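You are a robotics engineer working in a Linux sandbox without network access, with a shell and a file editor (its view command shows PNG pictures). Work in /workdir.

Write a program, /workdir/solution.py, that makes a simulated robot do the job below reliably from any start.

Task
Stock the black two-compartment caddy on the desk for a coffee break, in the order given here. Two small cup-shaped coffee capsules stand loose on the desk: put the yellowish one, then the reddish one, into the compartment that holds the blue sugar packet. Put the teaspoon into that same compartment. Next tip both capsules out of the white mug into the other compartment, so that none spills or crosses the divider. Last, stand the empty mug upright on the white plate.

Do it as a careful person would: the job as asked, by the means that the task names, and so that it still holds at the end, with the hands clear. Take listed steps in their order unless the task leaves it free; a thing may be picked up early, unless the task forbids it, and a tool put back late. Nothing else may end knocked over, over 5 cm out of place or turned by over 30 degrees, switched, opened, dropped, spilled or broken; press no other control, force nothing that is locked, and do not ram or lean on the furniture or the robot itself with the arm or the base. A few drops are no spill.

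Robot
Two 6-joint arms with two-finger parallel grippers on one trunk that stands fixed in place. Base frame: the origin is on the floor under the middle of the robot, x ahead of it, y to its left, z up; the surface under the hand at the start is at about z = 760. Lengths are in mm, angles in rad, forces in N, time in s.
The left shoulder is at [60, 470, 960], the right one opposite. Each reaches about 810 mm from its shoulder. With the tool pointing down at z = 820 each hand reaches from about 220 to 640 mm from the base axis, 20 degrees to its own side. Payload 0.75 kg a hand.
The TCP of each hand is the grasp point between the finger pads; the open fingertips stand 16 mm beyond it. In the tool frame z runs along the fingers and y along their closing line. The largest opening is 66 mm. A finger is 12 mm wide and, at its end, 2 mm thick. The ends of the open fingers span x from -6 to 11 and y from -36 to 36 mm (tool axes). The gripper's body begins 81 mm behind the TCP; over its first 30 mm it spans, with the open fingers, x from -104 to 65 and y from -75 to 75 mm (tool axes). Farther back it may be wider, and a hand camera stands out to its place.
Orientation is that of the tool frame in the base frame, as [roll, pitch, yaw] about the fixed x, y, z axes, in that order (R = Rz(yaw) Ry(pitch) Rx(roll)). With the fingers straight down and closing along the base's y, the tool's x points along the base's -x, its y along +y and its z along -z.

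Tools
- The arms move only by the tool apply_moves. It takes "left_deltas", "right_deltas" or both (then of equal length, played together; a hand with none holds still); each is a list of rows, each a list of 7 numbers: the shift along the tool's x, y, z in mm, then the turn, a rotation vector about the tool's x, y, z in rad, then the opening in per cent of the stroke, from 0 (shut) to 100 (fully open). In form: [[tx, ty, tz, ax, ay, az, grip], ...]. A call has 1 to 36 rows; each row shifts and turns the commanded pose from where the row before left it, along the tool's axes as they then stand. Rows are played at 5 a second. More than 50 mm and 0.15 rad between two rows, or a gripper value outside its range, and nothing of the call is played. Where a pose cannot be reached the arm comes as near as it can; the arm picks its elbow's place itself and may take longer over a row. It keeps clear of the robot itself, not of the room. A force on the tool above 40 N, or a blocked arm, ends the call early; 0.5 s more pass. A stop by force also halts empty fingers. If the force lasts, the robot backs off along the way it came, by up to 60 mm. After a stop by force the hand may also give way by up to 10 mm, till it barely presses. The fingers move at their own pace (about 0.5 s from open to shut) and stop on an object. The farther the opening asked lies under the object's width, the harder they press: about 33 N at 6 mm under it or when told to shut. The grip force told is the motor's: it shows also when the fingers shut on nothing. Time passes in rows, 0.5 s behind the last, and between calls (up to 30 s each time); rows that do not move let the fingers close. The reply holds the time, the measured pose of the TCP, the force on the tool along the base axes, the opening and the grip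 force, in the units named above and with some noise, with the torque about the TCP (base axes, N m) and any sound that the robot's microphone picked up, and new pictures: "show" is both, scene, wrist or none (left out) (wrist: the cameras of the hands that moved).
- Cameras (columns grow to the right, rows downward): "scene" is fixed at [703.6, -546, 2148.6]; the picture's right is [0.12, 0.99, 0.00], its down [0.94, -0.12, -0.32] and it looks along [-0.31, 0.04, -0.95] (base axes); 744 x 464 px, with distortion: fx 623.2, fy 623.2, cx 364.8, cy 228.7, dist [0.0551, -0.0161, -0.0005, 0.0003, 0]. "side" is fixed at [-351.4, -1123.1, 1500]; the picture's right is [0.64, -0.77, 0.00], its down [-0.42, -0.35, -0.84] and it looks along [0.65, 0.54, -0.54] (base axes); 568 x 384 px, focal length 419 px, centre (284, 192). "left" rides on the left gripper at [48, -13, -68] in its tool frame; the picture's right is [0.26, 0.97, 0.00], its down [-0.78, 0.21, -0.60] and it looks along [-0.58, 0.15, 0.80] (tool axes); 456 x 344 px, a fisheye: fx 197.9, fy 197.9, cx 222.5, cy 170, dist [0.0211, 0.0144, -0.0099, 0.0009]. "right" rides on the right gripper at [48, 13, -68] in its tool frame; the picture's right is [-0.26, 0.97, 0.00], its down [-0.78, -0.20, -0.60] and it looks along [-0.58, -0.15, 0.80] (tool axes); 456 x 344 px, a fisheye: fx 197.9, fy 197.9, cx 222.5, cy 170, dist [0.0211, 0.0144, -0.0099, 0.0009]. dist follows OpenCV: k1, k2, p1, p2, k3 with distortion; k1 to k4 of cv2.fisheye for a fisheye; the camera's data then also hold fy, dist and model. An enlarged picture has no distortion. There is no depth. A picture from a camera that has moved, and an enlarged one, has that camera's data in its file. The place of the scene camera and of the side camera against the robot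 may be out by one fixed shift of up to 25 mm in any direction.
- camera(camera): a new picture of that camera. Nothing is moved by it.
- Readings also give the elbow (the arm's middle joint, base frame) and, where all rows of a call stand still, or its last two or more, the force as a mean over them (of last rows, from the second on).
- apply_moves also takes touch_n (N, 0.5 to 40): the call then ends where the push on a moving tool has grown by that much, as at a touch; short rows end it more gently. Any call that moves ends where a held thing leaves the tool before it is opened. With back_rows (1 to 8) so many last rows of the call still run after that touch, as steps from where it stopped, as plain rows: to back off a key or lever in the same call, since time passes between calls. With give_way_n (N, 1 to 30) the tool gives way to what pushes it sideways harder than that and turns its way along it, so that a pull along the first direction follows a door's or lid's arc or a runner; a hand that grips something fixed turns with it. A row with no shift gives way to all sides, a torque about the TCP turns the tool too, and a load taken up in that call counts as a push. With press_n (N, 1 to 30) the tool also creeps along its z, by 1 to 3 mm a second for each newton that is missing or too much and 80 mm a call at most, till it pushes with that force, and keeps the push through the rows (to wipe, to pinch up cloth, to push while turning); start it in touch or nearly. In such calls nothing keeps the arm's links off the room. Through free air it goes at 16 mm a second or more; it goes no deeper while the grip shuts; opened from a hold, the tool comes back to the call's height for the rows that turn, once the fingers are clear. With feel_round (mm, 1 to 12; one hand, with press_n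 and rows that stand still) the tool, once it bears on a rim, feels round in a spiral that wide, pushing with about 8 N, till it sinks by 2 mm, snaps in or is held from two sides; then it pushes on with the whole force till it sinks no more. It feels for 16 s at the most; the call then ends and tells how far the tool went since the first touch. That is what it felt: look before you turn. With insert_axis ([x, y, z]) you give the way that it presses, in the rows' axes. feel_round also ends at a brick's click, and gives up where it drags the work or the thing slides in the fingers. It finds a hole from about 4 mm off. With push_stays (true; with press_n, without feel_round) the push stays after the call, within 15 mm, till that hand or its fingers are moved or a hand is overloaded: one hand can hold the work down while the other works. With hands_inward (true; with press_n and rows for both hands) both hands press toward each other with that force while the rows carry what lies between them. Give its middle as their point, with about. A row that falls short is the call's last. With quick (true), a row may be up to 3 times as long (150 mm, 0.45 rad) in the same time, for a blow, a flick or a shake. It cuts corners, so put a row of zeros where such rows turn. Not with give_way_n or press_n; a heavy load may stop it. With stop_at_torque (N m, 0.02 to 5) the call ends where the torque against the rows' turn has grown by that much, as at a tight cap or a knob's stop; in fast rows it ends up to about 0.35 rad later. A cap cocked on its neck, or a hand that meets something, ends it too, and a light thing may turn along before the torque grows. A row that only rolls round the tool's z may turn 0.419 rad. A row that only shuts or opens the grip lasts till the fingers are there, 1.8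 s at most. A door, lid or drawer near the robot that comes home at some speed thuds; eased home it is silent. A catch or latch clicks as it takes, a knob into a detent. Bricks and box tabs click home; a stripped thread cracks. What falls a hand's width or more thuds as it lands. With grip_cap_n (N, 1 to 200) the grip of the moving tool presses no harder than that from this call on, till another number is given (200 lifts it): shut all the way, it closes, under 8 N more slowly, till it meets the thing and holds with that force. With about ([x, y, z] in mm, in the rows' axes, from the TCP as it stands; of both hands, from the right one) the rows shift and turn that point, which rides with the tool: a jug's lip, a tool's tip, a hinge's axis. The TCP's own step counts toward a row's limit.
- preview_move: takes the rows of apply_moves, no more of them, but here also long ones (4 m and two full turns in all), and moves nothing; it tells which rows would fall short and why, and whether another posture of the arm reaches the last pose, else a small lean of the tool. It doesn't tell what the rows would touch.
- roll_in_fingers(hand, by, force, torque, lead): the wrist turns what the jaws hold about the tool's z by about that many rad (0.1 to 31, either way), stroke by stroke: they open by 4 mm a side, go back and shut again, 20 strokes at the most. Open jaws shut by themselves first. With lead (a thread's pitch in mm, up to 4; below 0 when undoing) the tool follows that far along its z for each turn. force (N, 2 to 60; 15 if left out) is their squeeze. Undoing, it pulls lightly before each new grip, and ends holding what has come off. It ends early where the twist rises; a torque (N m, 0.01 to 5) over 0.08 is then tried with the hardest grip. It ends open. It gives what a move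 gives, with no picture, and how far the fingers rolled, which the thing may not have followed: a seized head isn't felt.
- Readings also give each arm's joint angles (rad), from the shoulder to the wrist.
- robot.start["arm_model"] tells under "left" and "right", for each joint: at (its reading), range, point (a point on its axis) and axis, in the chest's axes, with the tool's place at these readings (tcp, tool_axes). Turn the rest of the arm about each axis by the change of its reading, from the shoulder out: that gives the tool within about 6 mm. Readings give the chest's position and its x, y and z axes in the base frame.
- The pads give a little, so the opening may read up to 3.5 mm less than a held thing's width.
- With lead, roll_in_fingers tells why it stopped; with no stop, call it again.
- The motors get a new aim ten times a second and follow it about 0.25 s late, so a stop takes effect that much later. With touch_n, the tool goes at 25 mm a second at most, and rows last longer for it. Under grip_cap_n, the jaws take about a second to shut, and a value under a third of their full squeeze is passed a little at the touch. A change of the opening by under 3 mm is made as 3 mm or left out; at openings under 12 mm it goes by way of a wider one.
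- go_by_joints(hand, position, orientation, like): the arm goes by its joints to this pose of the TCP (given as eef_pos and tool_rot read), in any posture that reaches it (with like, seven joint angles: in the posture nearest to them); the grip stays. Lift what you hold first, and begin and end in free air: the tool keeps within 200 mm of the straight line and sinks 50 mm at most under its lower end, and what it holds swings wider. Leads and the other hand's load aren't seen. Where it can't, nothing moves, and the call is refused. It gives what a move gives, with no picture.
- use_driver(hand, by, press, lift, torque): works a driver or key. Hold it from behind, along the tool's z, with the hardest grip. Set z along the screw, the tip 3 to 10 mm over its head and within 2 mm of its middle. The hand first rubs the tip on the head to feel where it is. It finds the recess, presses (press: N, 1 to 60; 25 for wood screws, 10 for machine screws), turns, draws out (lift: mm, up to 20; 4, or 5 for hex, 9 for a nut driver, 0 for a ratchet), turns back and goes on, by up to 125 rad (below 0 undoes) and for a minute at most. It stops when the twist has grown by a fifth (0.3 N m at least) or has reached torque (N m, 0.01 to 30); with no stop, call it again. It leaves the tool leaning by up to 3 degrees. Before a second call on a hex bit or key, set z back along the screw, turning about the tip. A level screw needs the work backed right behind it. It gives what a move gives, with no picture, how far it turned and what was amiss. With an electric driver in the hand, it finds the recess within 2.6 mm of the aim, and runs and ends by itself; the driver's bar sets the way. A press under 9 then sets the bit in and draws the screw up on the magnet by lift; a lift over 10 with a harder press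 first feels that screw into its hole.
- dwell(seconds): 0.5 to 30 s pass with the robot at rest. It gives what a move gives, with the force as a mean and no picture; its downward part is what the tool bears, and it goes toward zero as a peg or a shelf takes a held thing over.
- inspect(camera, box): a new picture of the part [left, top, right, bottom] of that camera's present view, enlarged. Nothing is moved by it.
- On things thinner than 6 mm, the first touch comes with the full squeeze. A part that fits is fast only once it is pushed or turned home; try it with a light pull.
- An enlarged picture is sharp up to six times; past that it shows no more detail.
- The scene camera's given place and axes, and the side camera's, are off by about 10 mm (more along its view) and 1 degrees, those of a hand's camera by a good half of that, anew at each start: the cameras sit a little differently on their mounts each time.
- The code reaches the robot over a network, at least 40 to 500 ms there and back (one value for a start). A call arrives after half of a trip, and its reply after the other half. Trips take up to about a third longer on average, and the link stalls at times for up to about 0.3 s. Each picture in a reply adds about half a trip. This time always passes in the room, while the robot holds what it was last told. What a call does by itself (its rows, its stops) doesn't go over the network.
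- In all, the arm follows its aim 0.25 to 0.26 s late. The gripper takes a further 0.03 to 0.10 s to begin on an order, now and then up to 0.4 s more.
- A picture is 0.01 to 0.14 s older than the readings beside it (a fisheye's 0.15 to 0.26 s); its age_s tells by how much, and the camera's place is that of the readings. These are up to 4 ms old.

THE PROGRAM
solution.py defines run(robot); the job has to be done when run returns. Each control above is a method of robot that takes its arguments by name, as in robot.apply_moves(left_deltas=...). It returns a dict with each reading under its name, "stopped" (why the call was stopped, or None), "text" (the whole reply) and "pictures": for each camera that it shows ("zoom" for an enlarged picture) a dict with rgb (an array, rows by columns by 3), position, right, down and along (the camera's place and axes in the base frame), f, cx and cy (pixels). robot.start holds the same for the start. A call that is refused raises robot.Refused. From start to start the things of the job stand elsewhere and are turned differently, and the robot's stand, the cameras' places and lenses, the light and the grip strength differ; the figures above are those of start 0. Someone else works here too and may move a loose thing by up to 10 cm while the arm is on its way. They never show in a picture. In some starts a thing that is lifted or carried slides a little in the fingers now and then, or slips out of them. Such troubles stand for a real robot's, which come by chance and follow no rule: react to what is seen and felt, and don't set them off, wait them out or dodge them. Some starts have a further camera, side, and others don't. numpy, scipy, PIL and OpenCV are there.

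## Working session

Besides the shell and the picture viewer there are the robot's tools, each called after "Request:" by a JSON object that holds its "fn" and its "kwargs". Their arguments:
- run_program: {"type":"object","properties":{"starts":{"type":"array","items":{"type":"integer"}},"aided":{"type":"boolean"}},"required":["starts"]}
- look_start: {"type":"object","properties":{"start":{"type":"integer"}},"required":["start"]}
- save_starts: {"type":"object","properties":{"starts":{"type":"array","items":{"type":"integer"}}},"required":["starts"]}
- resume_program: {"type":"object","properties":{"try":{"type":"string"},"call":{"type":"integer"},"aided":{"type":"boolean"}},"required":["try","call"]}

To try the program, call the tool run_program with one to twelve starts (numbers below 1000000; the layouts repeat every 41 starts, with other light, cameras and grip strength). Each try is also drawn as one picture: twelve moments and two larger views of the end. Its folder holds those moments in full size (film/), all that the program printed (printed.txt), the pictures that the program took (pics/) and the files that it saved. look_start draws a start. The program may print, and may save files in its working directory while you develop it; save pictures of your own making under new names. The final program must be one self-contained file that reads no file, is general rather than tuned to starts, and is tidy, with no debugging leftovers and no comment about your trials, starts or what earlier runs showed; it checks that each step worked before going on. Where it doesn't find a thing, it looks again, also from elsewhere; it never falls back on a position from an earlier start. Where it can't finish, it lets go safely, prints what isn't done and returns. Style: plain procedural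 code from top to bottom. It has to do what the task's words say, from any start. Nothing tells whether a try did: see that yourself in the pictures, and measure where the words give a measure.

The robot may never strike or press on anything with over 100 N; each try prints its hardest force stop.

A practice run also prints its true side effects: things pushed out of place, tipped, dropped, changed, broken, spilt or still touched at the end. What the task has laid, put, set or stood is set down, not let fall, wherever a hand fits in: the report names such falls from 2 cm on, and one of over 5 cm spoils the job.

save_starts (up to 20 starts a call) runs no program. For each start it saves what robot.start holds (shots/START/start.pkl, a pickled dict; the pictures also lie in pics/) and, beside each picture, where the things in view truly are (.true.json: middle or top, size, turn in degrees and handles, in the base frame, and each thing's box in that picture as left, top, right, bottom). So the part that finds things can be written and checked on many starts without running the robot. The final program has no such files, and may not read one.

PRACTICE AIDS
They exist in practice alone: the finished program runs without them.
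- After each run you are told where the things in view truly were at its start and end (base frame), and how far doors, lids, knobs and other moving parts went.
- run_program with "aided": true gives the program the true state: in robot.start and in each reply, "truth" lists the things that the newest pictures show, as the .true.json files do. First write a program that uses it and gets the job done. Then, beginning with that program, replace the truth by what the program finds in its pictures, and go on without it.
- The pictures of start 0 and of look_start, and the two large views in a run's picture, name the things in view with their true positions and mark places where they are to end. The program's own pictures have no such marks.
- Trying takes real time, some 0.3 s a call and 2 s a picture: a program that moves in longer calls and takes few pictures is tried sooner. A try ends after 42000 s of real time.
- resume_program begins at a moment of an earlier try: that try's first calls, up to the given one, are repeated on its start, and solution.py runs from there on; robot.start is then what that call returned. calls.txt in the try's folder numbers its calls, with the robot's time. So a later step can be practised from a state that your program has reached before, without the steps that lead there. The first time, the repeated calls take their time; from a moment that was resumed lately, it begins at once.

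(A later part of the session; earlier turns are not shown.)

View /workdir/pics/m1.png

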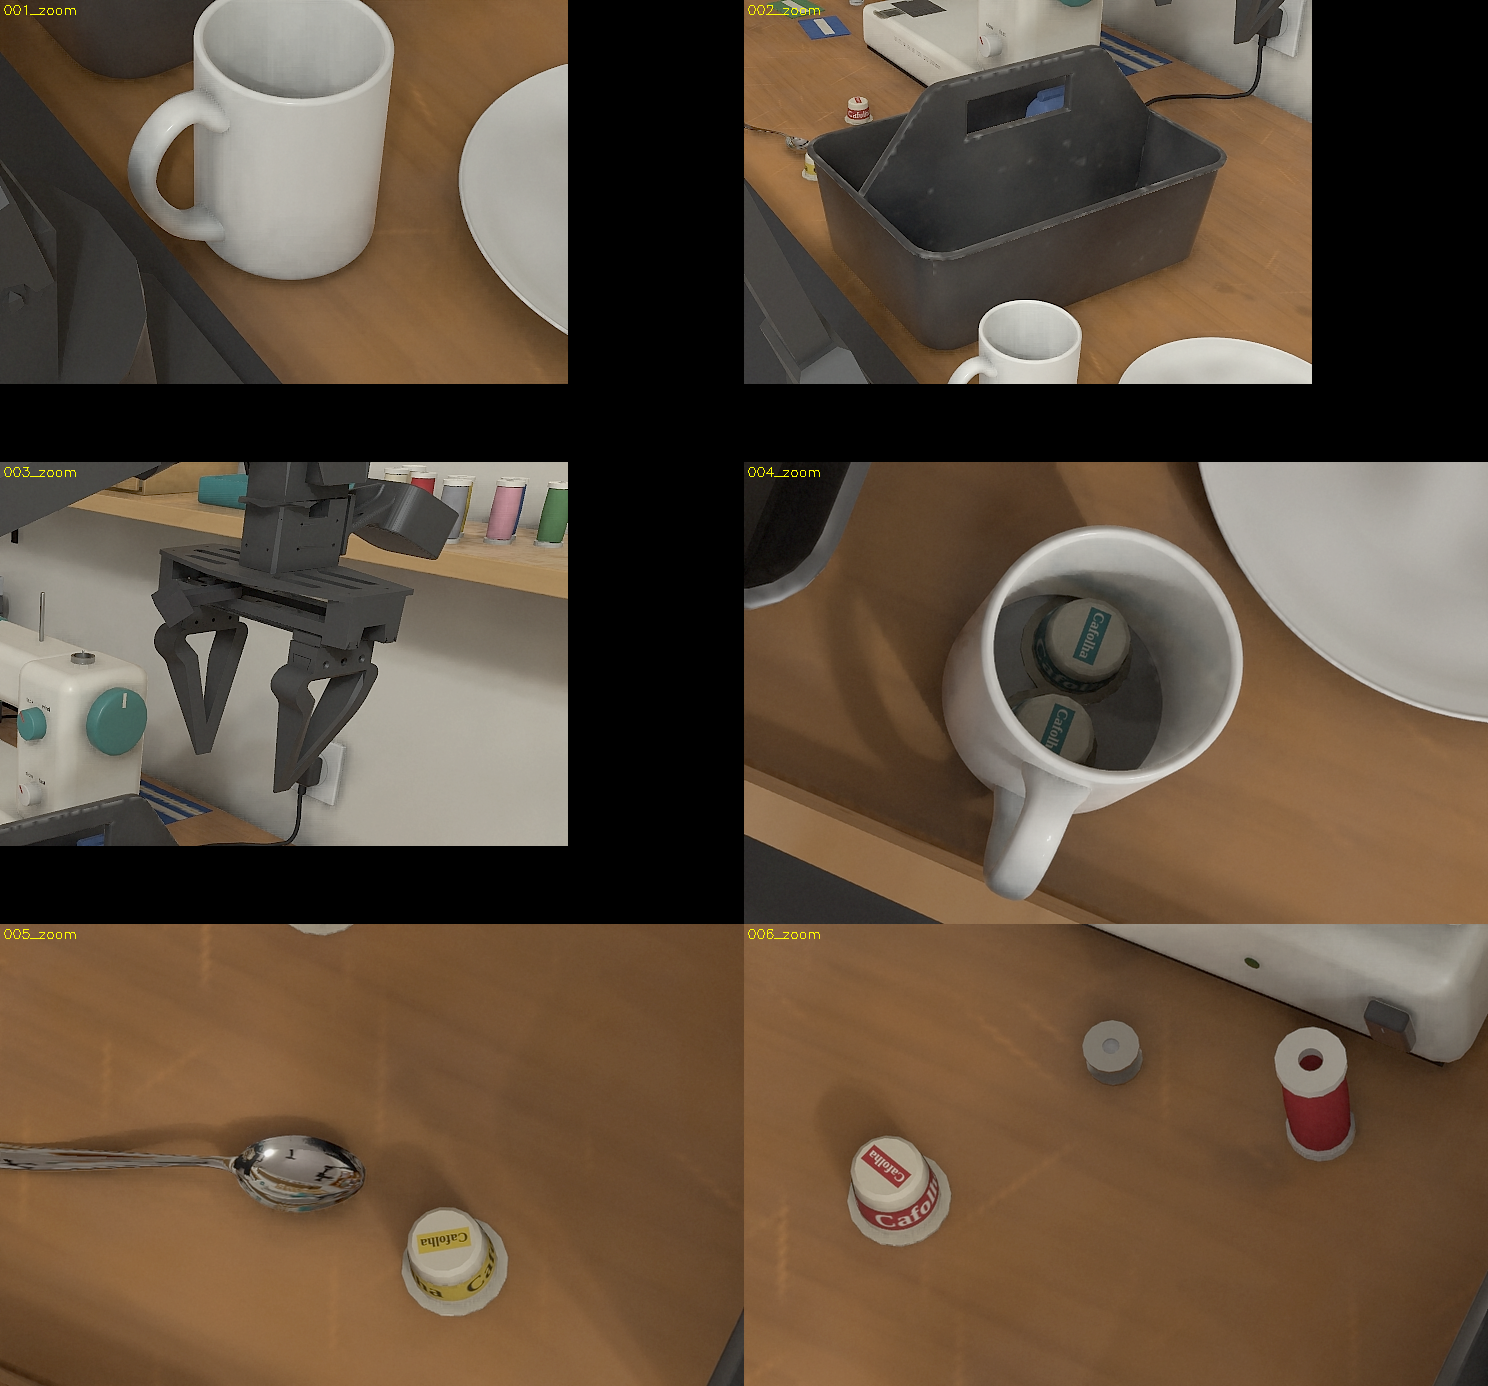

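View /workdir/pics/m2.png

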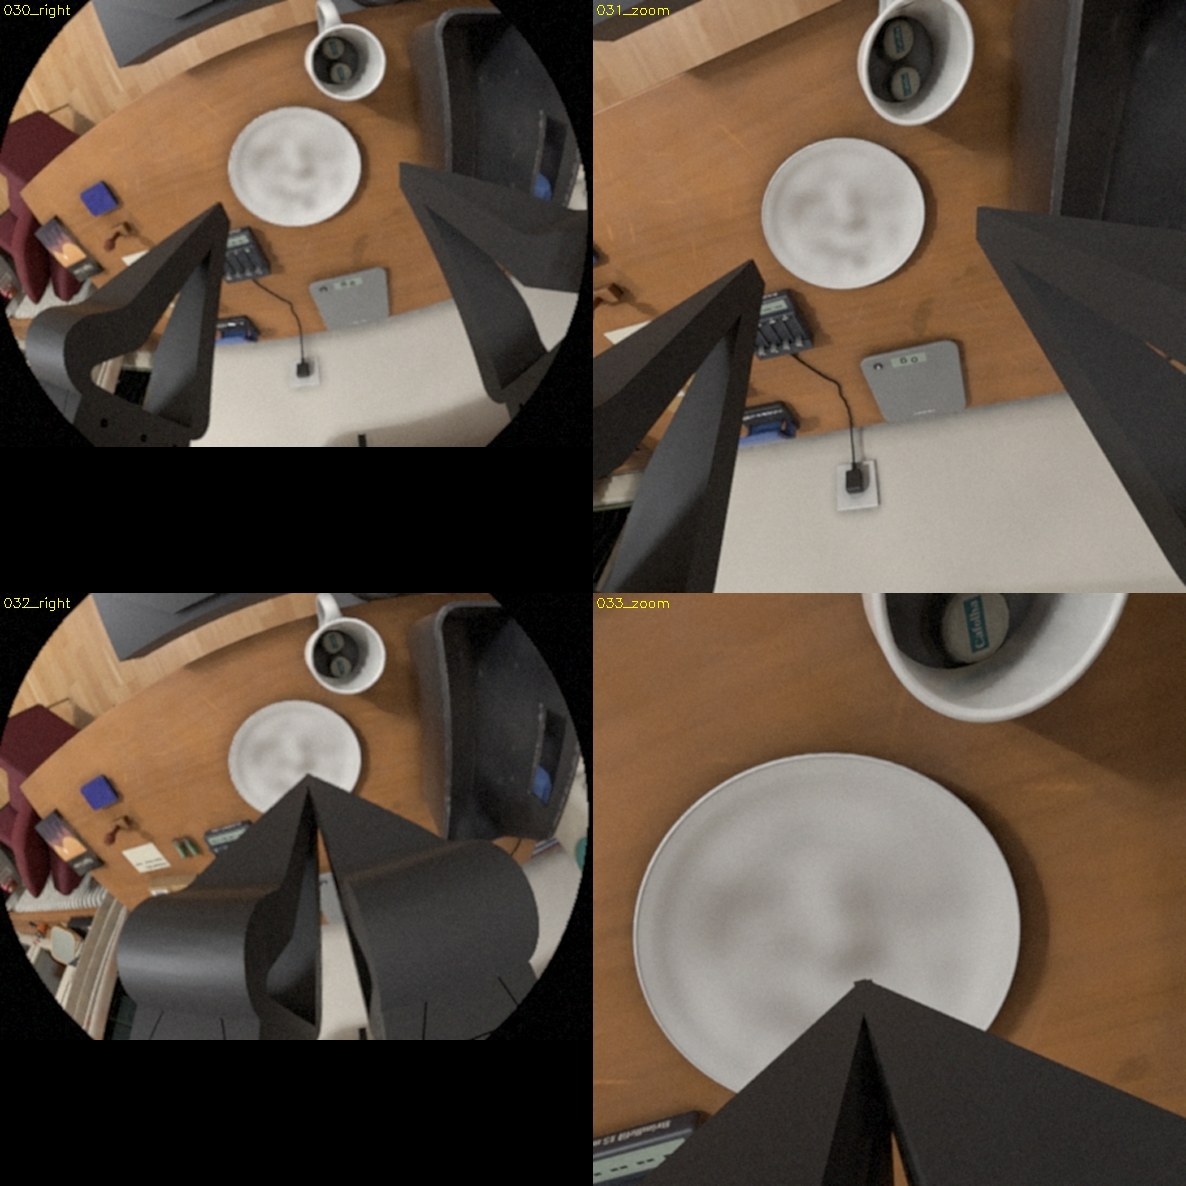

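```bash
cd /workdir; cat > dev/common.py <<'E'
import json,pickle,glob,os,sys
import numpy as np, cv2
from scipy.spatial.transform import Rotation as Rot
from scipy.optimize import least_squares
np.set_printoptions(precision=2,suppress=True,linewidth=200)
def load(s): return pickle.load(open(f'/workdir/shots/{s}/start.pkl','rb'))
def truth(s,cam=None):
    th={}
    for f in glob.glob(f'/workdir/shots/{s}/pics/000_{cam or "*"}.true.json'):
        for t in json.load(open(f))['things']:
            th[(t['name'],tuple(t.get('centre',t.get('top'))))]=t
    return list(th.values())
def axes(p): return np.stack([p['right'],p['down'],p['along']],1).astype(float)
def project(p,X,pos=None,R=None):
    pos=np.array(p['position']) if pos is None else pos; R=axes(p) if R is None else R
    d=(np.asarray(X,float)-pos)@R
    x,y,z=d[...,0],d[...,1],d[...,2]
    m=p.get('model')
    if m=='fisheye':
        r=np.hypot(x,y)+1e-9; t=np.arctan2(r,z); k=p['dist']
        s=t*(1+k[0]*t**2+k[1]*t**4+k[2]*t**6+k[3]*t**8)/r; u,v=x*s,y*s
    else:
        u,v=x/z,y/z
        if m=='radial':
            k1,k2,p1,p2,k3=p['dist']; r2=u*u+v*v; s=1+k1*r2+k2*r2**2+k3*r2**3
            u,v=u*s+2*p1*u*v+p2*(r2+2*u*u), v*s+p1*(r2+2*v*v)+2*p2*u*v
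    return np.stack([p['cx']+p['f']*u,p['cy']+p.get('fy',p['f'])*v],-1)
E
cat > dev/pnp.py <<'E'
from common import *
for cam in ['right','scene']:
  for s in range(0,24):
    d=load(s);p=d['pictures'][cam]
    T=[t for t in truth(s,cam) if 'box' in t and 'centre' in t and (t['name'] in('coffee capsule','stitch selector','winder spindle','used plate','teaspoon','blunt pencil') and t['centre'][2]!=780)]
    if len(T)<4: continue
    X=np.array([t['centre'] for t in T]);U=np.array([[(t['box'][0]+t['box'][2])/2,(t['box'][1]+t['box'][3])/2] for t in T])
    R0=axes(p)
    def res(x): return np.r_[(project(p,X,p['position']+x[:3],Rot.from_rotvec(x[3:]).as_matrix()@R0)-U).ravel(),x[:3]/15]
    r=least_squares(res,np.zeros(6),loss='soft_l1')
    print(cam,s,len(T),r.x[:3],np.degrees(r.x[3:]),np.median(np.abs(r.fun)).round(1), p['position'], p['f'],p['rgb'].shape,p.get('model'))
E
cd dev; python3 pnp.py; python3 -c "
from common import *
for s in range(41):
    d=load(s); print(s,d['right_eef_pos'],d['left_eef_pos'],d['pictures']['scene']['position'],d['pictures']['scene']['along'],d['pictures']['right']['f'],d['pictures']['right'].get('model'),d['chest position'])
"
```

```text
right 0 8 [ 8.18  4.52 -2.46] [-0.39  1.37 -3.61] 0.2 [ 203.8 -322.5 1295.2] 197.9 (344, 456, 3) fisheye
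right 1 4 [ 5.24 -0.3  -1.63] [0.83 2.11 2.42] 0.3 [ 179.7 -339.1 1295.5] 197.9 (344, 456, 3) fisheye
right 2 6 [-3.11 -0.43  8.51] [ 1.04 -2.25 -0.49] 0.2 [ 194.2 -328.3 1295.2] 197.9 (344, 456, 3) fisheye
right 4 4 [-5.27 -0.2   0.42] [-4.03 -2.   -2.75] 0.2 [ 241.3 -291.3 1295.7] 197.9 (344, 456, 3) fisheye
right 5 8 [3.9  2.41 0.32] [-0.78  1.87 -1.59] 1.1 [ 236.4 -339.7 1296.2] 197.9 (344, 456, 3) fisheye
right 6 8 [-0.98 -4.74  8.67] [3.18 3.13 2.64] 0.3 [ 234.6 -297.4 1294.9] 197.9 (344, 456, 3) fisheye
right 7 8 [ 6.59 -1.01  5.9 ] [-1.02  0.94  0.89] 0.4 [ 240.7 -291.2 1295.7] 197.9 (344, 456, 3) fisheye
right 8 4 [-3.98 -7.68 -7.72] [-2.69  0.42  2.26] 0.5 [ 221.  -309.  1295.5] 197.9 (344, 456, 3) fisheye
right 9 4 [ -1.41 -17.77  -1.11] [ 1.32 -0.89 -2.05] 0.1 [ 252.9 -458.  1225.1] 197.9 (344, 456, 3) fisheye
right 11 4 [-2.11  1.52  5.09] [-1.95 -2.07 -2.53] 0.2 [ 223.5 -346.2 1295.9] 197.9 (344, 456, 3) fisheye
right 13 8 [0.26 3.22 0.85] [ 0.05 -0.06 -0.82] 0.4 [ 220.1 -309.9 1295.6] 197.9 (344, 456, 3) fisheye
right 15 6 [ 0.76  8.22 -6.67] [-4.28 -3.39 -3.33] 0.4 [ 234.8 -366.1 1295.7] 197.9 (344, 456, 3) fisheye
right 16 4 [ -0.46 -10.08  -7.47] [-1.57  2.13 -0.9 ] 0.2 [ 236.6 -295.2 1295.3] 197.9 (344, 456, 3) fisheye
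right 17 4 [-9.17  2.61 13.39] [4.69 1.79 0.95] 0.2 [ 205.2 -321.9 1295.5] 197.9 (344, 456, 3) fisheye
right 18 4 [ 0.91 -0.71  1.96] [-1.85 -1.6  -0.06] 0.1 [ 195.8 -328.  1296.4] 197.9 (344, 456, 3) fisheye
right 19 4 [ 1.27 -8.02 -6.76] [-1.45  1.87 -0.11] 0.4 [ 212.2 -315.9 1295.9] 197.9 (344, 456, 3) fisheye
right 20 7 [-6.18 -2.37  8.07] [1.42 0.11 1.54] 0.4 [ 239.7 -348.  1295.4] 197.9 (344, 456, 3) fisheye
right 21 8 [  7.41  -8.83 -10.8 ] [4.35 0.31 1.73] 0.4 [ 229.4 -390.5 1295.5] 197.9 (344, 456, 3) fisheye
right 22 7 [ -1.48 -13.67  -6.02] [0.67 0.25 1.03] 0.5 [ 190.6 -331.9 1296.1] 197.9 (344, 456, 3) fisheye
scene 0 8 [  5.63   5.85 -45.28] [-0.38  0.71  0.58] 0.4 [ 703.6 -546.  2148.6] 623.2 (464, 744, 3) radial
scene 1 4 [ -1.5  -1.  -17.4] [-0.42  0.17  0.25] 0.1 [ 541.6 -669.8 2145.2] 623.2 (464, 744, 3) radial
scene 2 7 [ 10.43 -15.57 -21.19] [ 0.4   1.08 -0.33] 0.9 [ 664.2 -471.4 2126.5] 623.2 (464, 744, 3) radial
scene 3 6 [ 11.36  -8.9  -12.09] [ 0.88  1.07 -0.13] 0.3 [ 516.9  -74.8 1980.8] 623.2 (464, 744, 3) radial
scene 4 4 [  2.49   0.76 -45.51] [ 0.75 -0.08  0.4 ] 0.3 [  37.  -463.9 2268.7] 623.2 (464, 744, 3) radial
scene 5 8 [ 16.26 -10.91 -27.71] [-0.19  0.17 -0.48] 0.6 [ 673. -435. 2128.] 623.2 (464, 744, 3) radial
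scene 6 8 [13.77  2.37 -8.87] [-0.3   0.44  0.92] 0.3 [ 409.4 -476.7 2154.5] 623.2 (464, 744, 3) radial
scene 7 8 [-3.36 27.78 12.28] [-2.27 -0.43 -2.86] 0.8 [ 592.6 -303.3 2181.7] 623.2 (464, 744, 3) radial
scene 8 4 [-1.06  0.29 -8.61] [ 0.23 -0.3   0.23] 0.4 [ -24.7 -716.9 2213.1] 623.2 (464, 744, 3) radial
scene 9 4 [  2.    -1.65 -10.82] [-0.25 -0.85 -0.66] 0.1 [   4.2 -213.6 1954.9] 623.2 (464, 744, 3) radial
scene 10 5 [  6.35   4.29 -30.42] [ 1.17 -0.47  0.03] 0.3 [ -37.8  -35.1 1929.6] 548.8 (464, 744, 3) radial
scene 11 4 [  6.69  -1.21 -24.53] [-1.04  0.47 -1.62] 0.2 [  11.4 -462.8 2186.1] 623.2 (464, 744, 3) radial
scene 12 4 [  9.36   0.4  -26.62] [0.33 0.48 0.09] 0.3 [   7.5 -602.6 2271.3] 623.2 (464, 744, 3) radial
scene 13 7 [ 17.3  -25.44 -21.44] [-0.08  0.7   0.21] 0.7 [ 613.7 -317.2 2149.4] 623.2 (464, 744, 3) radial
scene 14 4 [  7.06   1.67 -11.24] [ 0.56 -0.32  0.62] 0.4 [   9.3 -485.9 2277.6] 623.2 (464, 744, 3) radial
scene 15 8 [ 10.95   0.73 -28.82] [-0.52  1.5   0.1 ] 0.4 [ 530.6 -445.1 2132.7] 623.2 (464, 744, 3) radial
scene 16 4 [  1.59  -1.69 -12.65] [ 0.38  0.05 -0.35] 0.2 [  77.7 -454.7 2259.9] 623.2 (464, 744, 3) radial
scene 17 4 [-0.27 -0.55 -6.92] [-0.59  1.26 -1.15] 0.1 [ 596.2 -561.1 2196.6] 623.2 (464, 744, 3) radial
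scene 18 4 [-0.42 -2.89 -7.85] [ 1.11 -0.29 -0.57] 0.2 [ 103.8 -322.5 2224.4] 623.2 (464, 744, 3) radial
scene 19 4 [  1.21  -0.44 -30.73] [-0.16 -1.71 -0.37] 0.3 [  49.2 -567.9 2226.5] 623.2 (464, 744, 3) radial
scene 20 7 [  7.79   2.38 -14.24] [ 1.04  0.03 -0.66] 0.4 [ 679.1 -542.7 2053.3] 600.6 (464, 744, 3) radial
scene 21 8 [  7.49  -3.14 -47.85] [0.44 1.36 0.55] 0.4 [ 688.5 -601.2 2107.1] 623.2 (464, 744, 3) radial
scene 22 7 [ -9.52  52.94 -19.87] [-2.69 -1.3  -3.26] 1.2 [ 501.7 -267.7 2194.2] 623.2 (464, 744, 3) radial
scene 23 6 [  0.44   3.81 -37.02] [-0.54 -0.52 -2.02] 0.4 [  29.1  -68.2 1916.5] 519.0 (464, 744, 3) radial
0 [250.9, -334.9, 1227.2] [300.2, 470.4, 1157.9] [ 703.6 -546.  2148.6] [-0.31  0.04 -0.95] 197.9 fisheye [0.1, 0.1, 960.0]
1 [227.2, -351.5, 1228.0] [300.5, 469.8, 1157.6] [ 541.6 -669.8 2145.2] [-0.11  0.08 -0.99] 197.9 fisheye [-0.0, 0.0, 960.1]
2 [243.0, -340.7, 1228.2] [299.7, 469.7, 1157.4] [ 664.2 -471.4 2126.5] [-0.28  0.03 -0.96] 197.9 fisheye [-0.0, 0.2, 959.8]
3 [300.2, -469.8, 1157.7] [300.6, 469.7, 1157.8] [ 516.9  -74.8 1980.8] [-0.21 -0.   -0.98] 197.9 fisheye [-0.1, 0.1, 960.0]
4 [288.2, -303.4, 1227.7] [300.1, 469.8, 1157.3] [  37.  -463.9 2268.7] [ 0.28 -0.1  -0.95] 197.9 fisheye [0.1, 0.0, 959.9]
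5 [283.7, -351.8, 1228.4] [300.2, 469.5, 1157.8] [ 673. -435. 2128.] [-0.26  0.03 -0.96] 197.9 fisheye [0.0, -0.1, 960.1]
6 [281.6, -310.0, 1227.2] [300.5, 469.8, 1157.0] [ 409.4 -476.7 2154.5] [-0.08  0.06 -1.  ] 197.9 fisheye [0.2, -0.0, 960.0]
7 [287.9, -303.3, 1227.8] [300.5, 470.0, 1157.0] [ 592.6 -303.3 2181.7] [-0.2  -0.11 -0.97] 197.9 fisheye [0.0, -0.1, 959.9]
8 [268.4, -321.3, 1228.1] [300.2, 470.5, 1157.3] [ -24.7 -716.9 2213.1] [ 0.24  0.05 -0.97] 197.9 fisheye [0.1, 0.1, 960.0]
9 [300.1, -469.8, 1157.3] [299.8, 470.4, 1157.4] [   4.2 -213.6 1954.9] [ 0.25  0.12 -0.96] 197.9 fisheye [0.0, 0.0, 960.2]
10 [299.9, -470.1, 1157.6] [300.1, 470.7, 1157.5] [ -37.8  -35.1 1929.6] [ 0.32  0.03 -0.95] 197.9 fisheye [0.0, -0.0, 960.0]
11 [271.0, -358.3, 1227.7] [300.3, 470.2, 1157.3] [  11.4 -462.8 2186.1] [ 0.35 -0.09 -0.93] 197.9 fisheye [-0.0, -0.1, 960.0]
12 [286.2, -305.8, 1227.0] [300.5, 470.0, 1157.4] [   7.5 -602.6 2271.3] [ 0.23 -0.06 -0.97] 197.9 fisheye [-0.2, -0.1, 959.8]
13 [267.6, -322.5, 1227.9] [300.3, 470.3, 1157.0] [ 613.7 -317.2 2149.4] [-0.27 -0.09 -0.96] 197.9 fisheye [0.1, -0.1, 959.9]
14 [257.1, -330.4, 1228.6] [299.4, 470.3, 1157.5] [   9.3 -485.9 2277.6] [ 0.25 -0.09 -0.96] 197.9 fisheye [0.2, -0.1, 959.9]
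15 [282.0, -378.2, 1227.8] [300.0, 469.9, 1157.3] [ 530.6 -445.1 2132.7] [-0.2   0.05 -0.98] 197.9 fisheye [0.0, 0.1, 960.2]
16 [284.1, -307.9, 1227.8] [300.4, 470.0, 1157.7] [  77.7 -454.7 2259.9] [ 0.25 -0.12 -0.96] 197.9 fisheye [-0.2, 0.1, 959.9]
17 [252.5, -334.5, 1227.8] [300.7, 470.3, 1157.4] [ 596.2 -561.1 2196.6] [-0.14  0.01 -0.99] 197.9 fisheye [0.1, -0.0, 959.8]
18 [243.4, -340.2, 1228.5] [300.4, 469.6, 1157.7] [ 103.8 -322.5 2224.4] [ 0.24 -0.23 -0.94] 197.9 fisheye [-0.1, -0.1, 959.9]
19 [259.5, -328.0, 1228.1] [300.2, 470.0, 1157.5] [  49.2 -567.9 2226.5] [ 0.22 -0.03 -0.97] 197.9 fisheye [0.0, -0.0, 960.2]
20 [286.7, -360.4, 1227.7] [300.0, 470.0, 1158.2] [ 679.1 -542.7 2053.3] [-0.25  0.15 -0.96] 197.9 fisheye [0.1, -0.1, 960.1]
21 [276.9, -402.7, 1227.8] [300.5, 470.2, 1157.2] [ 688.5 -601.2 2107.1] [-0.29  0.1  -0.95] 197.9 fisheye [-0.1, 0.1, 960.0]
22 [238.2, -344.0, 1228.5] [300.4, 470.4, 1157.3] [ 501.7 -267.7 2194.2] [-0.17 -0.14 -0.98] 197.9 fisheye [0.1, -0.0, 959.9]
23 [300.0, -469.5, 1157.6] [300.0, 469.5, 1157.5] [  29.1  -68.2 1916.5] [ 0.25  0.05 -0.97] 197.9 fisheye [-0.0, 0.1, 959.9]
24 [283.2, -308.8, 1227.5] [300.0, 469.8, 1157.5] [ 410.6 -429.7 2154.6] [-0.06  0.01 -1.  ] 197.9 fisheye [0.2, 0.1, 959.9]
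25 [286.4, -305.0, 1227.8] [300.3, 469.7, 1157.8] [ 528.3 -770.9 2197.7] [-0.18  0.12 -0.98] 197.9 fisheye [0.1, 0.1, 960.1]
26 [300.3, -470.9, 1157.2] [300.3, 469.4, 1157.1] [ -18.3  -81.7 1973.1] [ 0.28  0.06 -0.96] 197.9 fisheye [0.0, -0.0, 960.0]
27 [300.0, -470.0, 1158.0] [300.1, 470.5, 1157.0] [ 551.3 -161.2 2290.7] [-0.18  0.11 -0.98] 197.9 fisheye [0.1, -0.1, 960.1]
28 [265.4, -323.4, 1227.9] [300.2, 470.5, 1157.1] [ 625.4 -319.2 2142.5] [-0.28 -0.06 -0.96] 197.9 fisheye [0.1, 0.1, 960.2]
29 [301.9, -325.8, 1227.4] [300.5, 470.5, 1157.8] [ 534.5 -220.8 2205.1] [-0.21 -0.14 -0.97] 197.9 fisheye [-0.1, 0.0, 960.1]
30 [300.5, -470.1, 1157.7] [300.2, 470.1, 1157.5] [ 446.1   33.5 1998.5] [-0.17 -0.1  -0.98] 197.9 fisheye [0.0, 0.3, 959.9]
31 [283.2, -308.3, 1226.9] [300.1, 470.3, 1157.1] [ 618.1 -272.3 2311.1] [-0.18 -0.3  -0.94] 197.9 fisheye [0.0, -0.1, 960.0]
32 [270.5, -319.8, 1227.6] [299.8, 469.7, 1157.7] [ 693.3 -648.2 2180.4] [-0.23  0.   -0.97] 197.9 fisheye [0.1, 0.1, 960.1]
33 [232.4, -348.3, 1228.5] [300.5, 469.7, 1157.9] [ 465.  -294.7 2169.3] [-0.14 -0.11 -0.98] 197.9 fisheye [0.0, -0.1, 960.0]
34 [300.3, -470.1, 1157.2] [300.3, 469.6, 1157.0] [ 571.1   62.4 1949.9] [-0.27 -0.01 -0.96] 197.9 fisheye [0.2, 0.0, 960.1]
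35 [236.5, -345.4, 1228.2] [300.2, 469.6, 1157.0] [ 347.  -230.  2246.7] [ 0.04 -0.27 -0.96] 197.9 fisheye [-0.1, -0.1, 960.0]
36 [251.1, -335.3, 1227.6] [300.4, 470.1, 1157.4] [ 462.7 -149.1 2184.3] [-0.13 -0.23 -0.96] 197.9 fisheye [0.0, 0.1, 960.1]
37 [251.5, -334.2, 1227.5] [300.5, 470.4, 1157.4] [ 691.2 -331.2 2217.7] [-0.19 -0.2  -0.96] 197.9 fisheye [0.1, -0.0, 960.0]
38 [300.0, -470.3, 1157.6] [299.5, 470.4, 1157.4] [ 441.6   -6.4 1957.4] [-0.14 -0.02 -0.99] 197.9 fisheye [-0.0, 0.1, 959.9]
39 [260.3, -328.2, 1228.0] [299.9, 469.8, 1157.5] [ 395.  -721.2 2190.6] [ 0.    0.11 -0.99] 197.9 fisheye [0.3, -0.2, 959.9]
40 [300.3, -469.8, 1157.2] [300.3, 469.9, 1157.8] [ 351.8    2.3 2004.3] [-0.1  -0.11 -0.99] 197.9 fisheye [-0.0, 0.3, 960.0]
```

```bash
cd /workdir; cat > dev/kin.py <<'E'
import numpy as np
from scipy.spatial.transform import Rotation as Rot
SH={'left':np.array([60.,470,960]),'right':np.array([60.,-470,960])}
SG={'left':-1,'right':1}
LO=np.array([-3.054,-1.815,0.035,-3.054,-1.832,-3.054]);HI=np.array([3.054,1.221,3.106,3.054,2.199,3.054])
def rz(a): c,s=np.cos(a),np.sin(a); return np.array([[c,-s,0],[s,c,0],[0,0,1.]])
def ry(a): c,s=np.cos(a),np.sin(a); return np.array([[c,0,s],[0,1.,0],[-s,0,c]])
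def rx(a): c,s=np.cos(a),np.sin(a); return np.array([[1.,0,0],[0,c,-s],[0,s,c]])
def joints(r,h):
    q=np.array(r[h+'_joint angles'])[[0,1,3,4,5,6]]; s=SG[h]; return q*np.array([s,1,1,s,1,s])
def fk(h,q):
    A=rz(q[0])@ry(q[1]); p=SH[h]+A@[59.55,0,300]; A=A@ry(q[2]); p=p+A[:,2]*300; A=A@rz(q[3])@ry(q[4])@rz(q[5]); return p+A[:,2]*200,A
def wrap(a): return (a+np.pi)%(2*np.pi)-np.pi
def ik(h,p,R,flip=False):
    w=p-200*R[:,2]-SH[h]; q0=np.arctan2(w[1],w[0]); r=np.hypot(w[0],w[1]); d=np.hypot(r,w[2]); a=np.hypot(59.55,300);b=300;g=np.arctan2(59.55,300)
    if d>=a+b: return None
    e=np.arccos((d*d-a*a-b*b)/(2*a*b)); u=np.arctan2(r,w[2])-np.arccos((a*a+d*d-b*b)/(2*a*d))
    q1=u-g;q2=e+g; M=(rz(q0)@ry(q1+q2)).T@R
    q4=np.arccos(np.clip(M[2,2],-1,1));q3=np.arctan2(M[1,2],M[0,2]);q5=np.arctan2(M[2,1],-M[2,0])
    if flip: q3,q4,q5=wrap(q3+np.pi),-q4,wrap(q5+np.pi)
    return np.array([q0,q1,q2,q3,q4,q5])
def pose(r,h): return np.array(r[h+'_eef_pos']),Rot.from_euler('xyz',r[h+'_tool_rot']).as_matrix()
def rows_along(p,R,path,grip):
    rows=[]
    for p1,R1 in path:
        rows.append([*map(float,R.T@(p1-p)),*map(float,Rot.from_matrix(R.T@R1).as_rotvec()),grip]); p,R=p1,R1
    return rows
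def line(p,R,p1,R1,v=30,w=0.12):
    rv=Rot.from_matrix(R.T@R1).as_rotvec(); n=int(max(1,np.ceil(np.linalg.norm(p1-p)/v),np.ceil(np.linalg.norm(rv)/w)))
    return [(p+(p1-p)*t,R@Rot.from_rotvec(rv*t).as_matrix()) for t in np.arange(1,n+1)/n]
def jline(h,q,q1):
    n=int(np.ceil(max(np.abs(q1-q)[:3].sum()/0.05,np.abs(q1-q).sum()/0.13,1)))
    return [fk(h,q+(q1-q)*t) for t in np.arange(1,n+1)/n]
def play(robot,h,rows,**kw):
    for i in range(0,len(rows),36):
        r=robot.apply_moves(**{h+'_deltas':rows[i:i+36]},**kw)
        if r['stopped']: print('STOP',r['stopped']); break
    return r
def down(yaw=0,pitch=0,roll=0):
    return rz(np.radians(yaw))@ry(np.pi-np.radians(pitch))@rz(np.radians(roll))
E
cat > dev/p2.py <<'E'
import pickle
def run(robot):
    r=robot.start; h='right'; log=[r]
    P=[]
    for y in (-250,-400,-550,-700,-850): P.append(((350,y,1080),down(0)))
    for yaw in (-40,-80,-120,-40,0,40,80): P.append(((320,-820,1020),down(yaw)))
    P+= [((330,-860,960),down(0)),((330,-860,910),down(0)),((330,-860,910),down(-20,20)),((380,-900,960),down(-30,40)),((450,-900,960),down(0)),((520,-800,1030),down(0)),((500,-700,1060),down(0,20)),((420,-700,1060),down(0,45)),((420,-700,1060),down(0,45,45)),((420,-700,1060),down(0,45,90)),((420,-700,1080),down(0,45,135)),((420,-700,1060),down(0,45,0)),((420,-700,1060),down(0,45,-60)),((420,-700,1080),down(0,45,-120)),((420,-700,1060),down(0,45,0)),((420,-700,1060),down(50,45,0)),((400,-700,1060),down(90,45,0)),((400,-700,1060),down(0,0,0)),((400,-700,1060),down(-90,30,0)),((330,-520,1050),down(0,0,0)),((330,-300,1030),down(0,0,0)),((350,-280,930),down(0,0,0)),((350,-280,930),down(50,0,0)),((350,-280,930),down(100,0,0)),((350,-280,870),down(50,0,0)),((350,-280,870),down(0,0,0)),((350,-280,950),down(-50,0,0)),((380,-100,1000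),down(20,0,0))]
    for p,R in P:
        q=joints(r,h); q1=ik(h,np.array(p,float),R)
        if q1 is None or (q1<LO).any() or (q1>HI).any(): print('skip',p,q1); continue
        p0,R0=pose(r,h)
        r=play(robot,h,rows_along(p0,R0,jline(h,q,q1),100))
        r=robot.apply_moves(right_deltas=[[0,0,0,0,0,0,100]],show='wrist'); log.append(r)
        p0,R0=pose(r,h)
        print(p,(p0-p).round(1),np.degrees(Rot.from_matrix(R0@R.T).as_rotvec()).round(1),np.degrees(joints(r,h)-q1).round(1),(fk(h,joints(r,h))[0]-p0).round(1),r['right_wrist_force'])
    pickle.dump(log,open('log.pkl','wb'))
E
cat dev/kin.py dev/p2.py > solution.py
```

```text
(no output)
```

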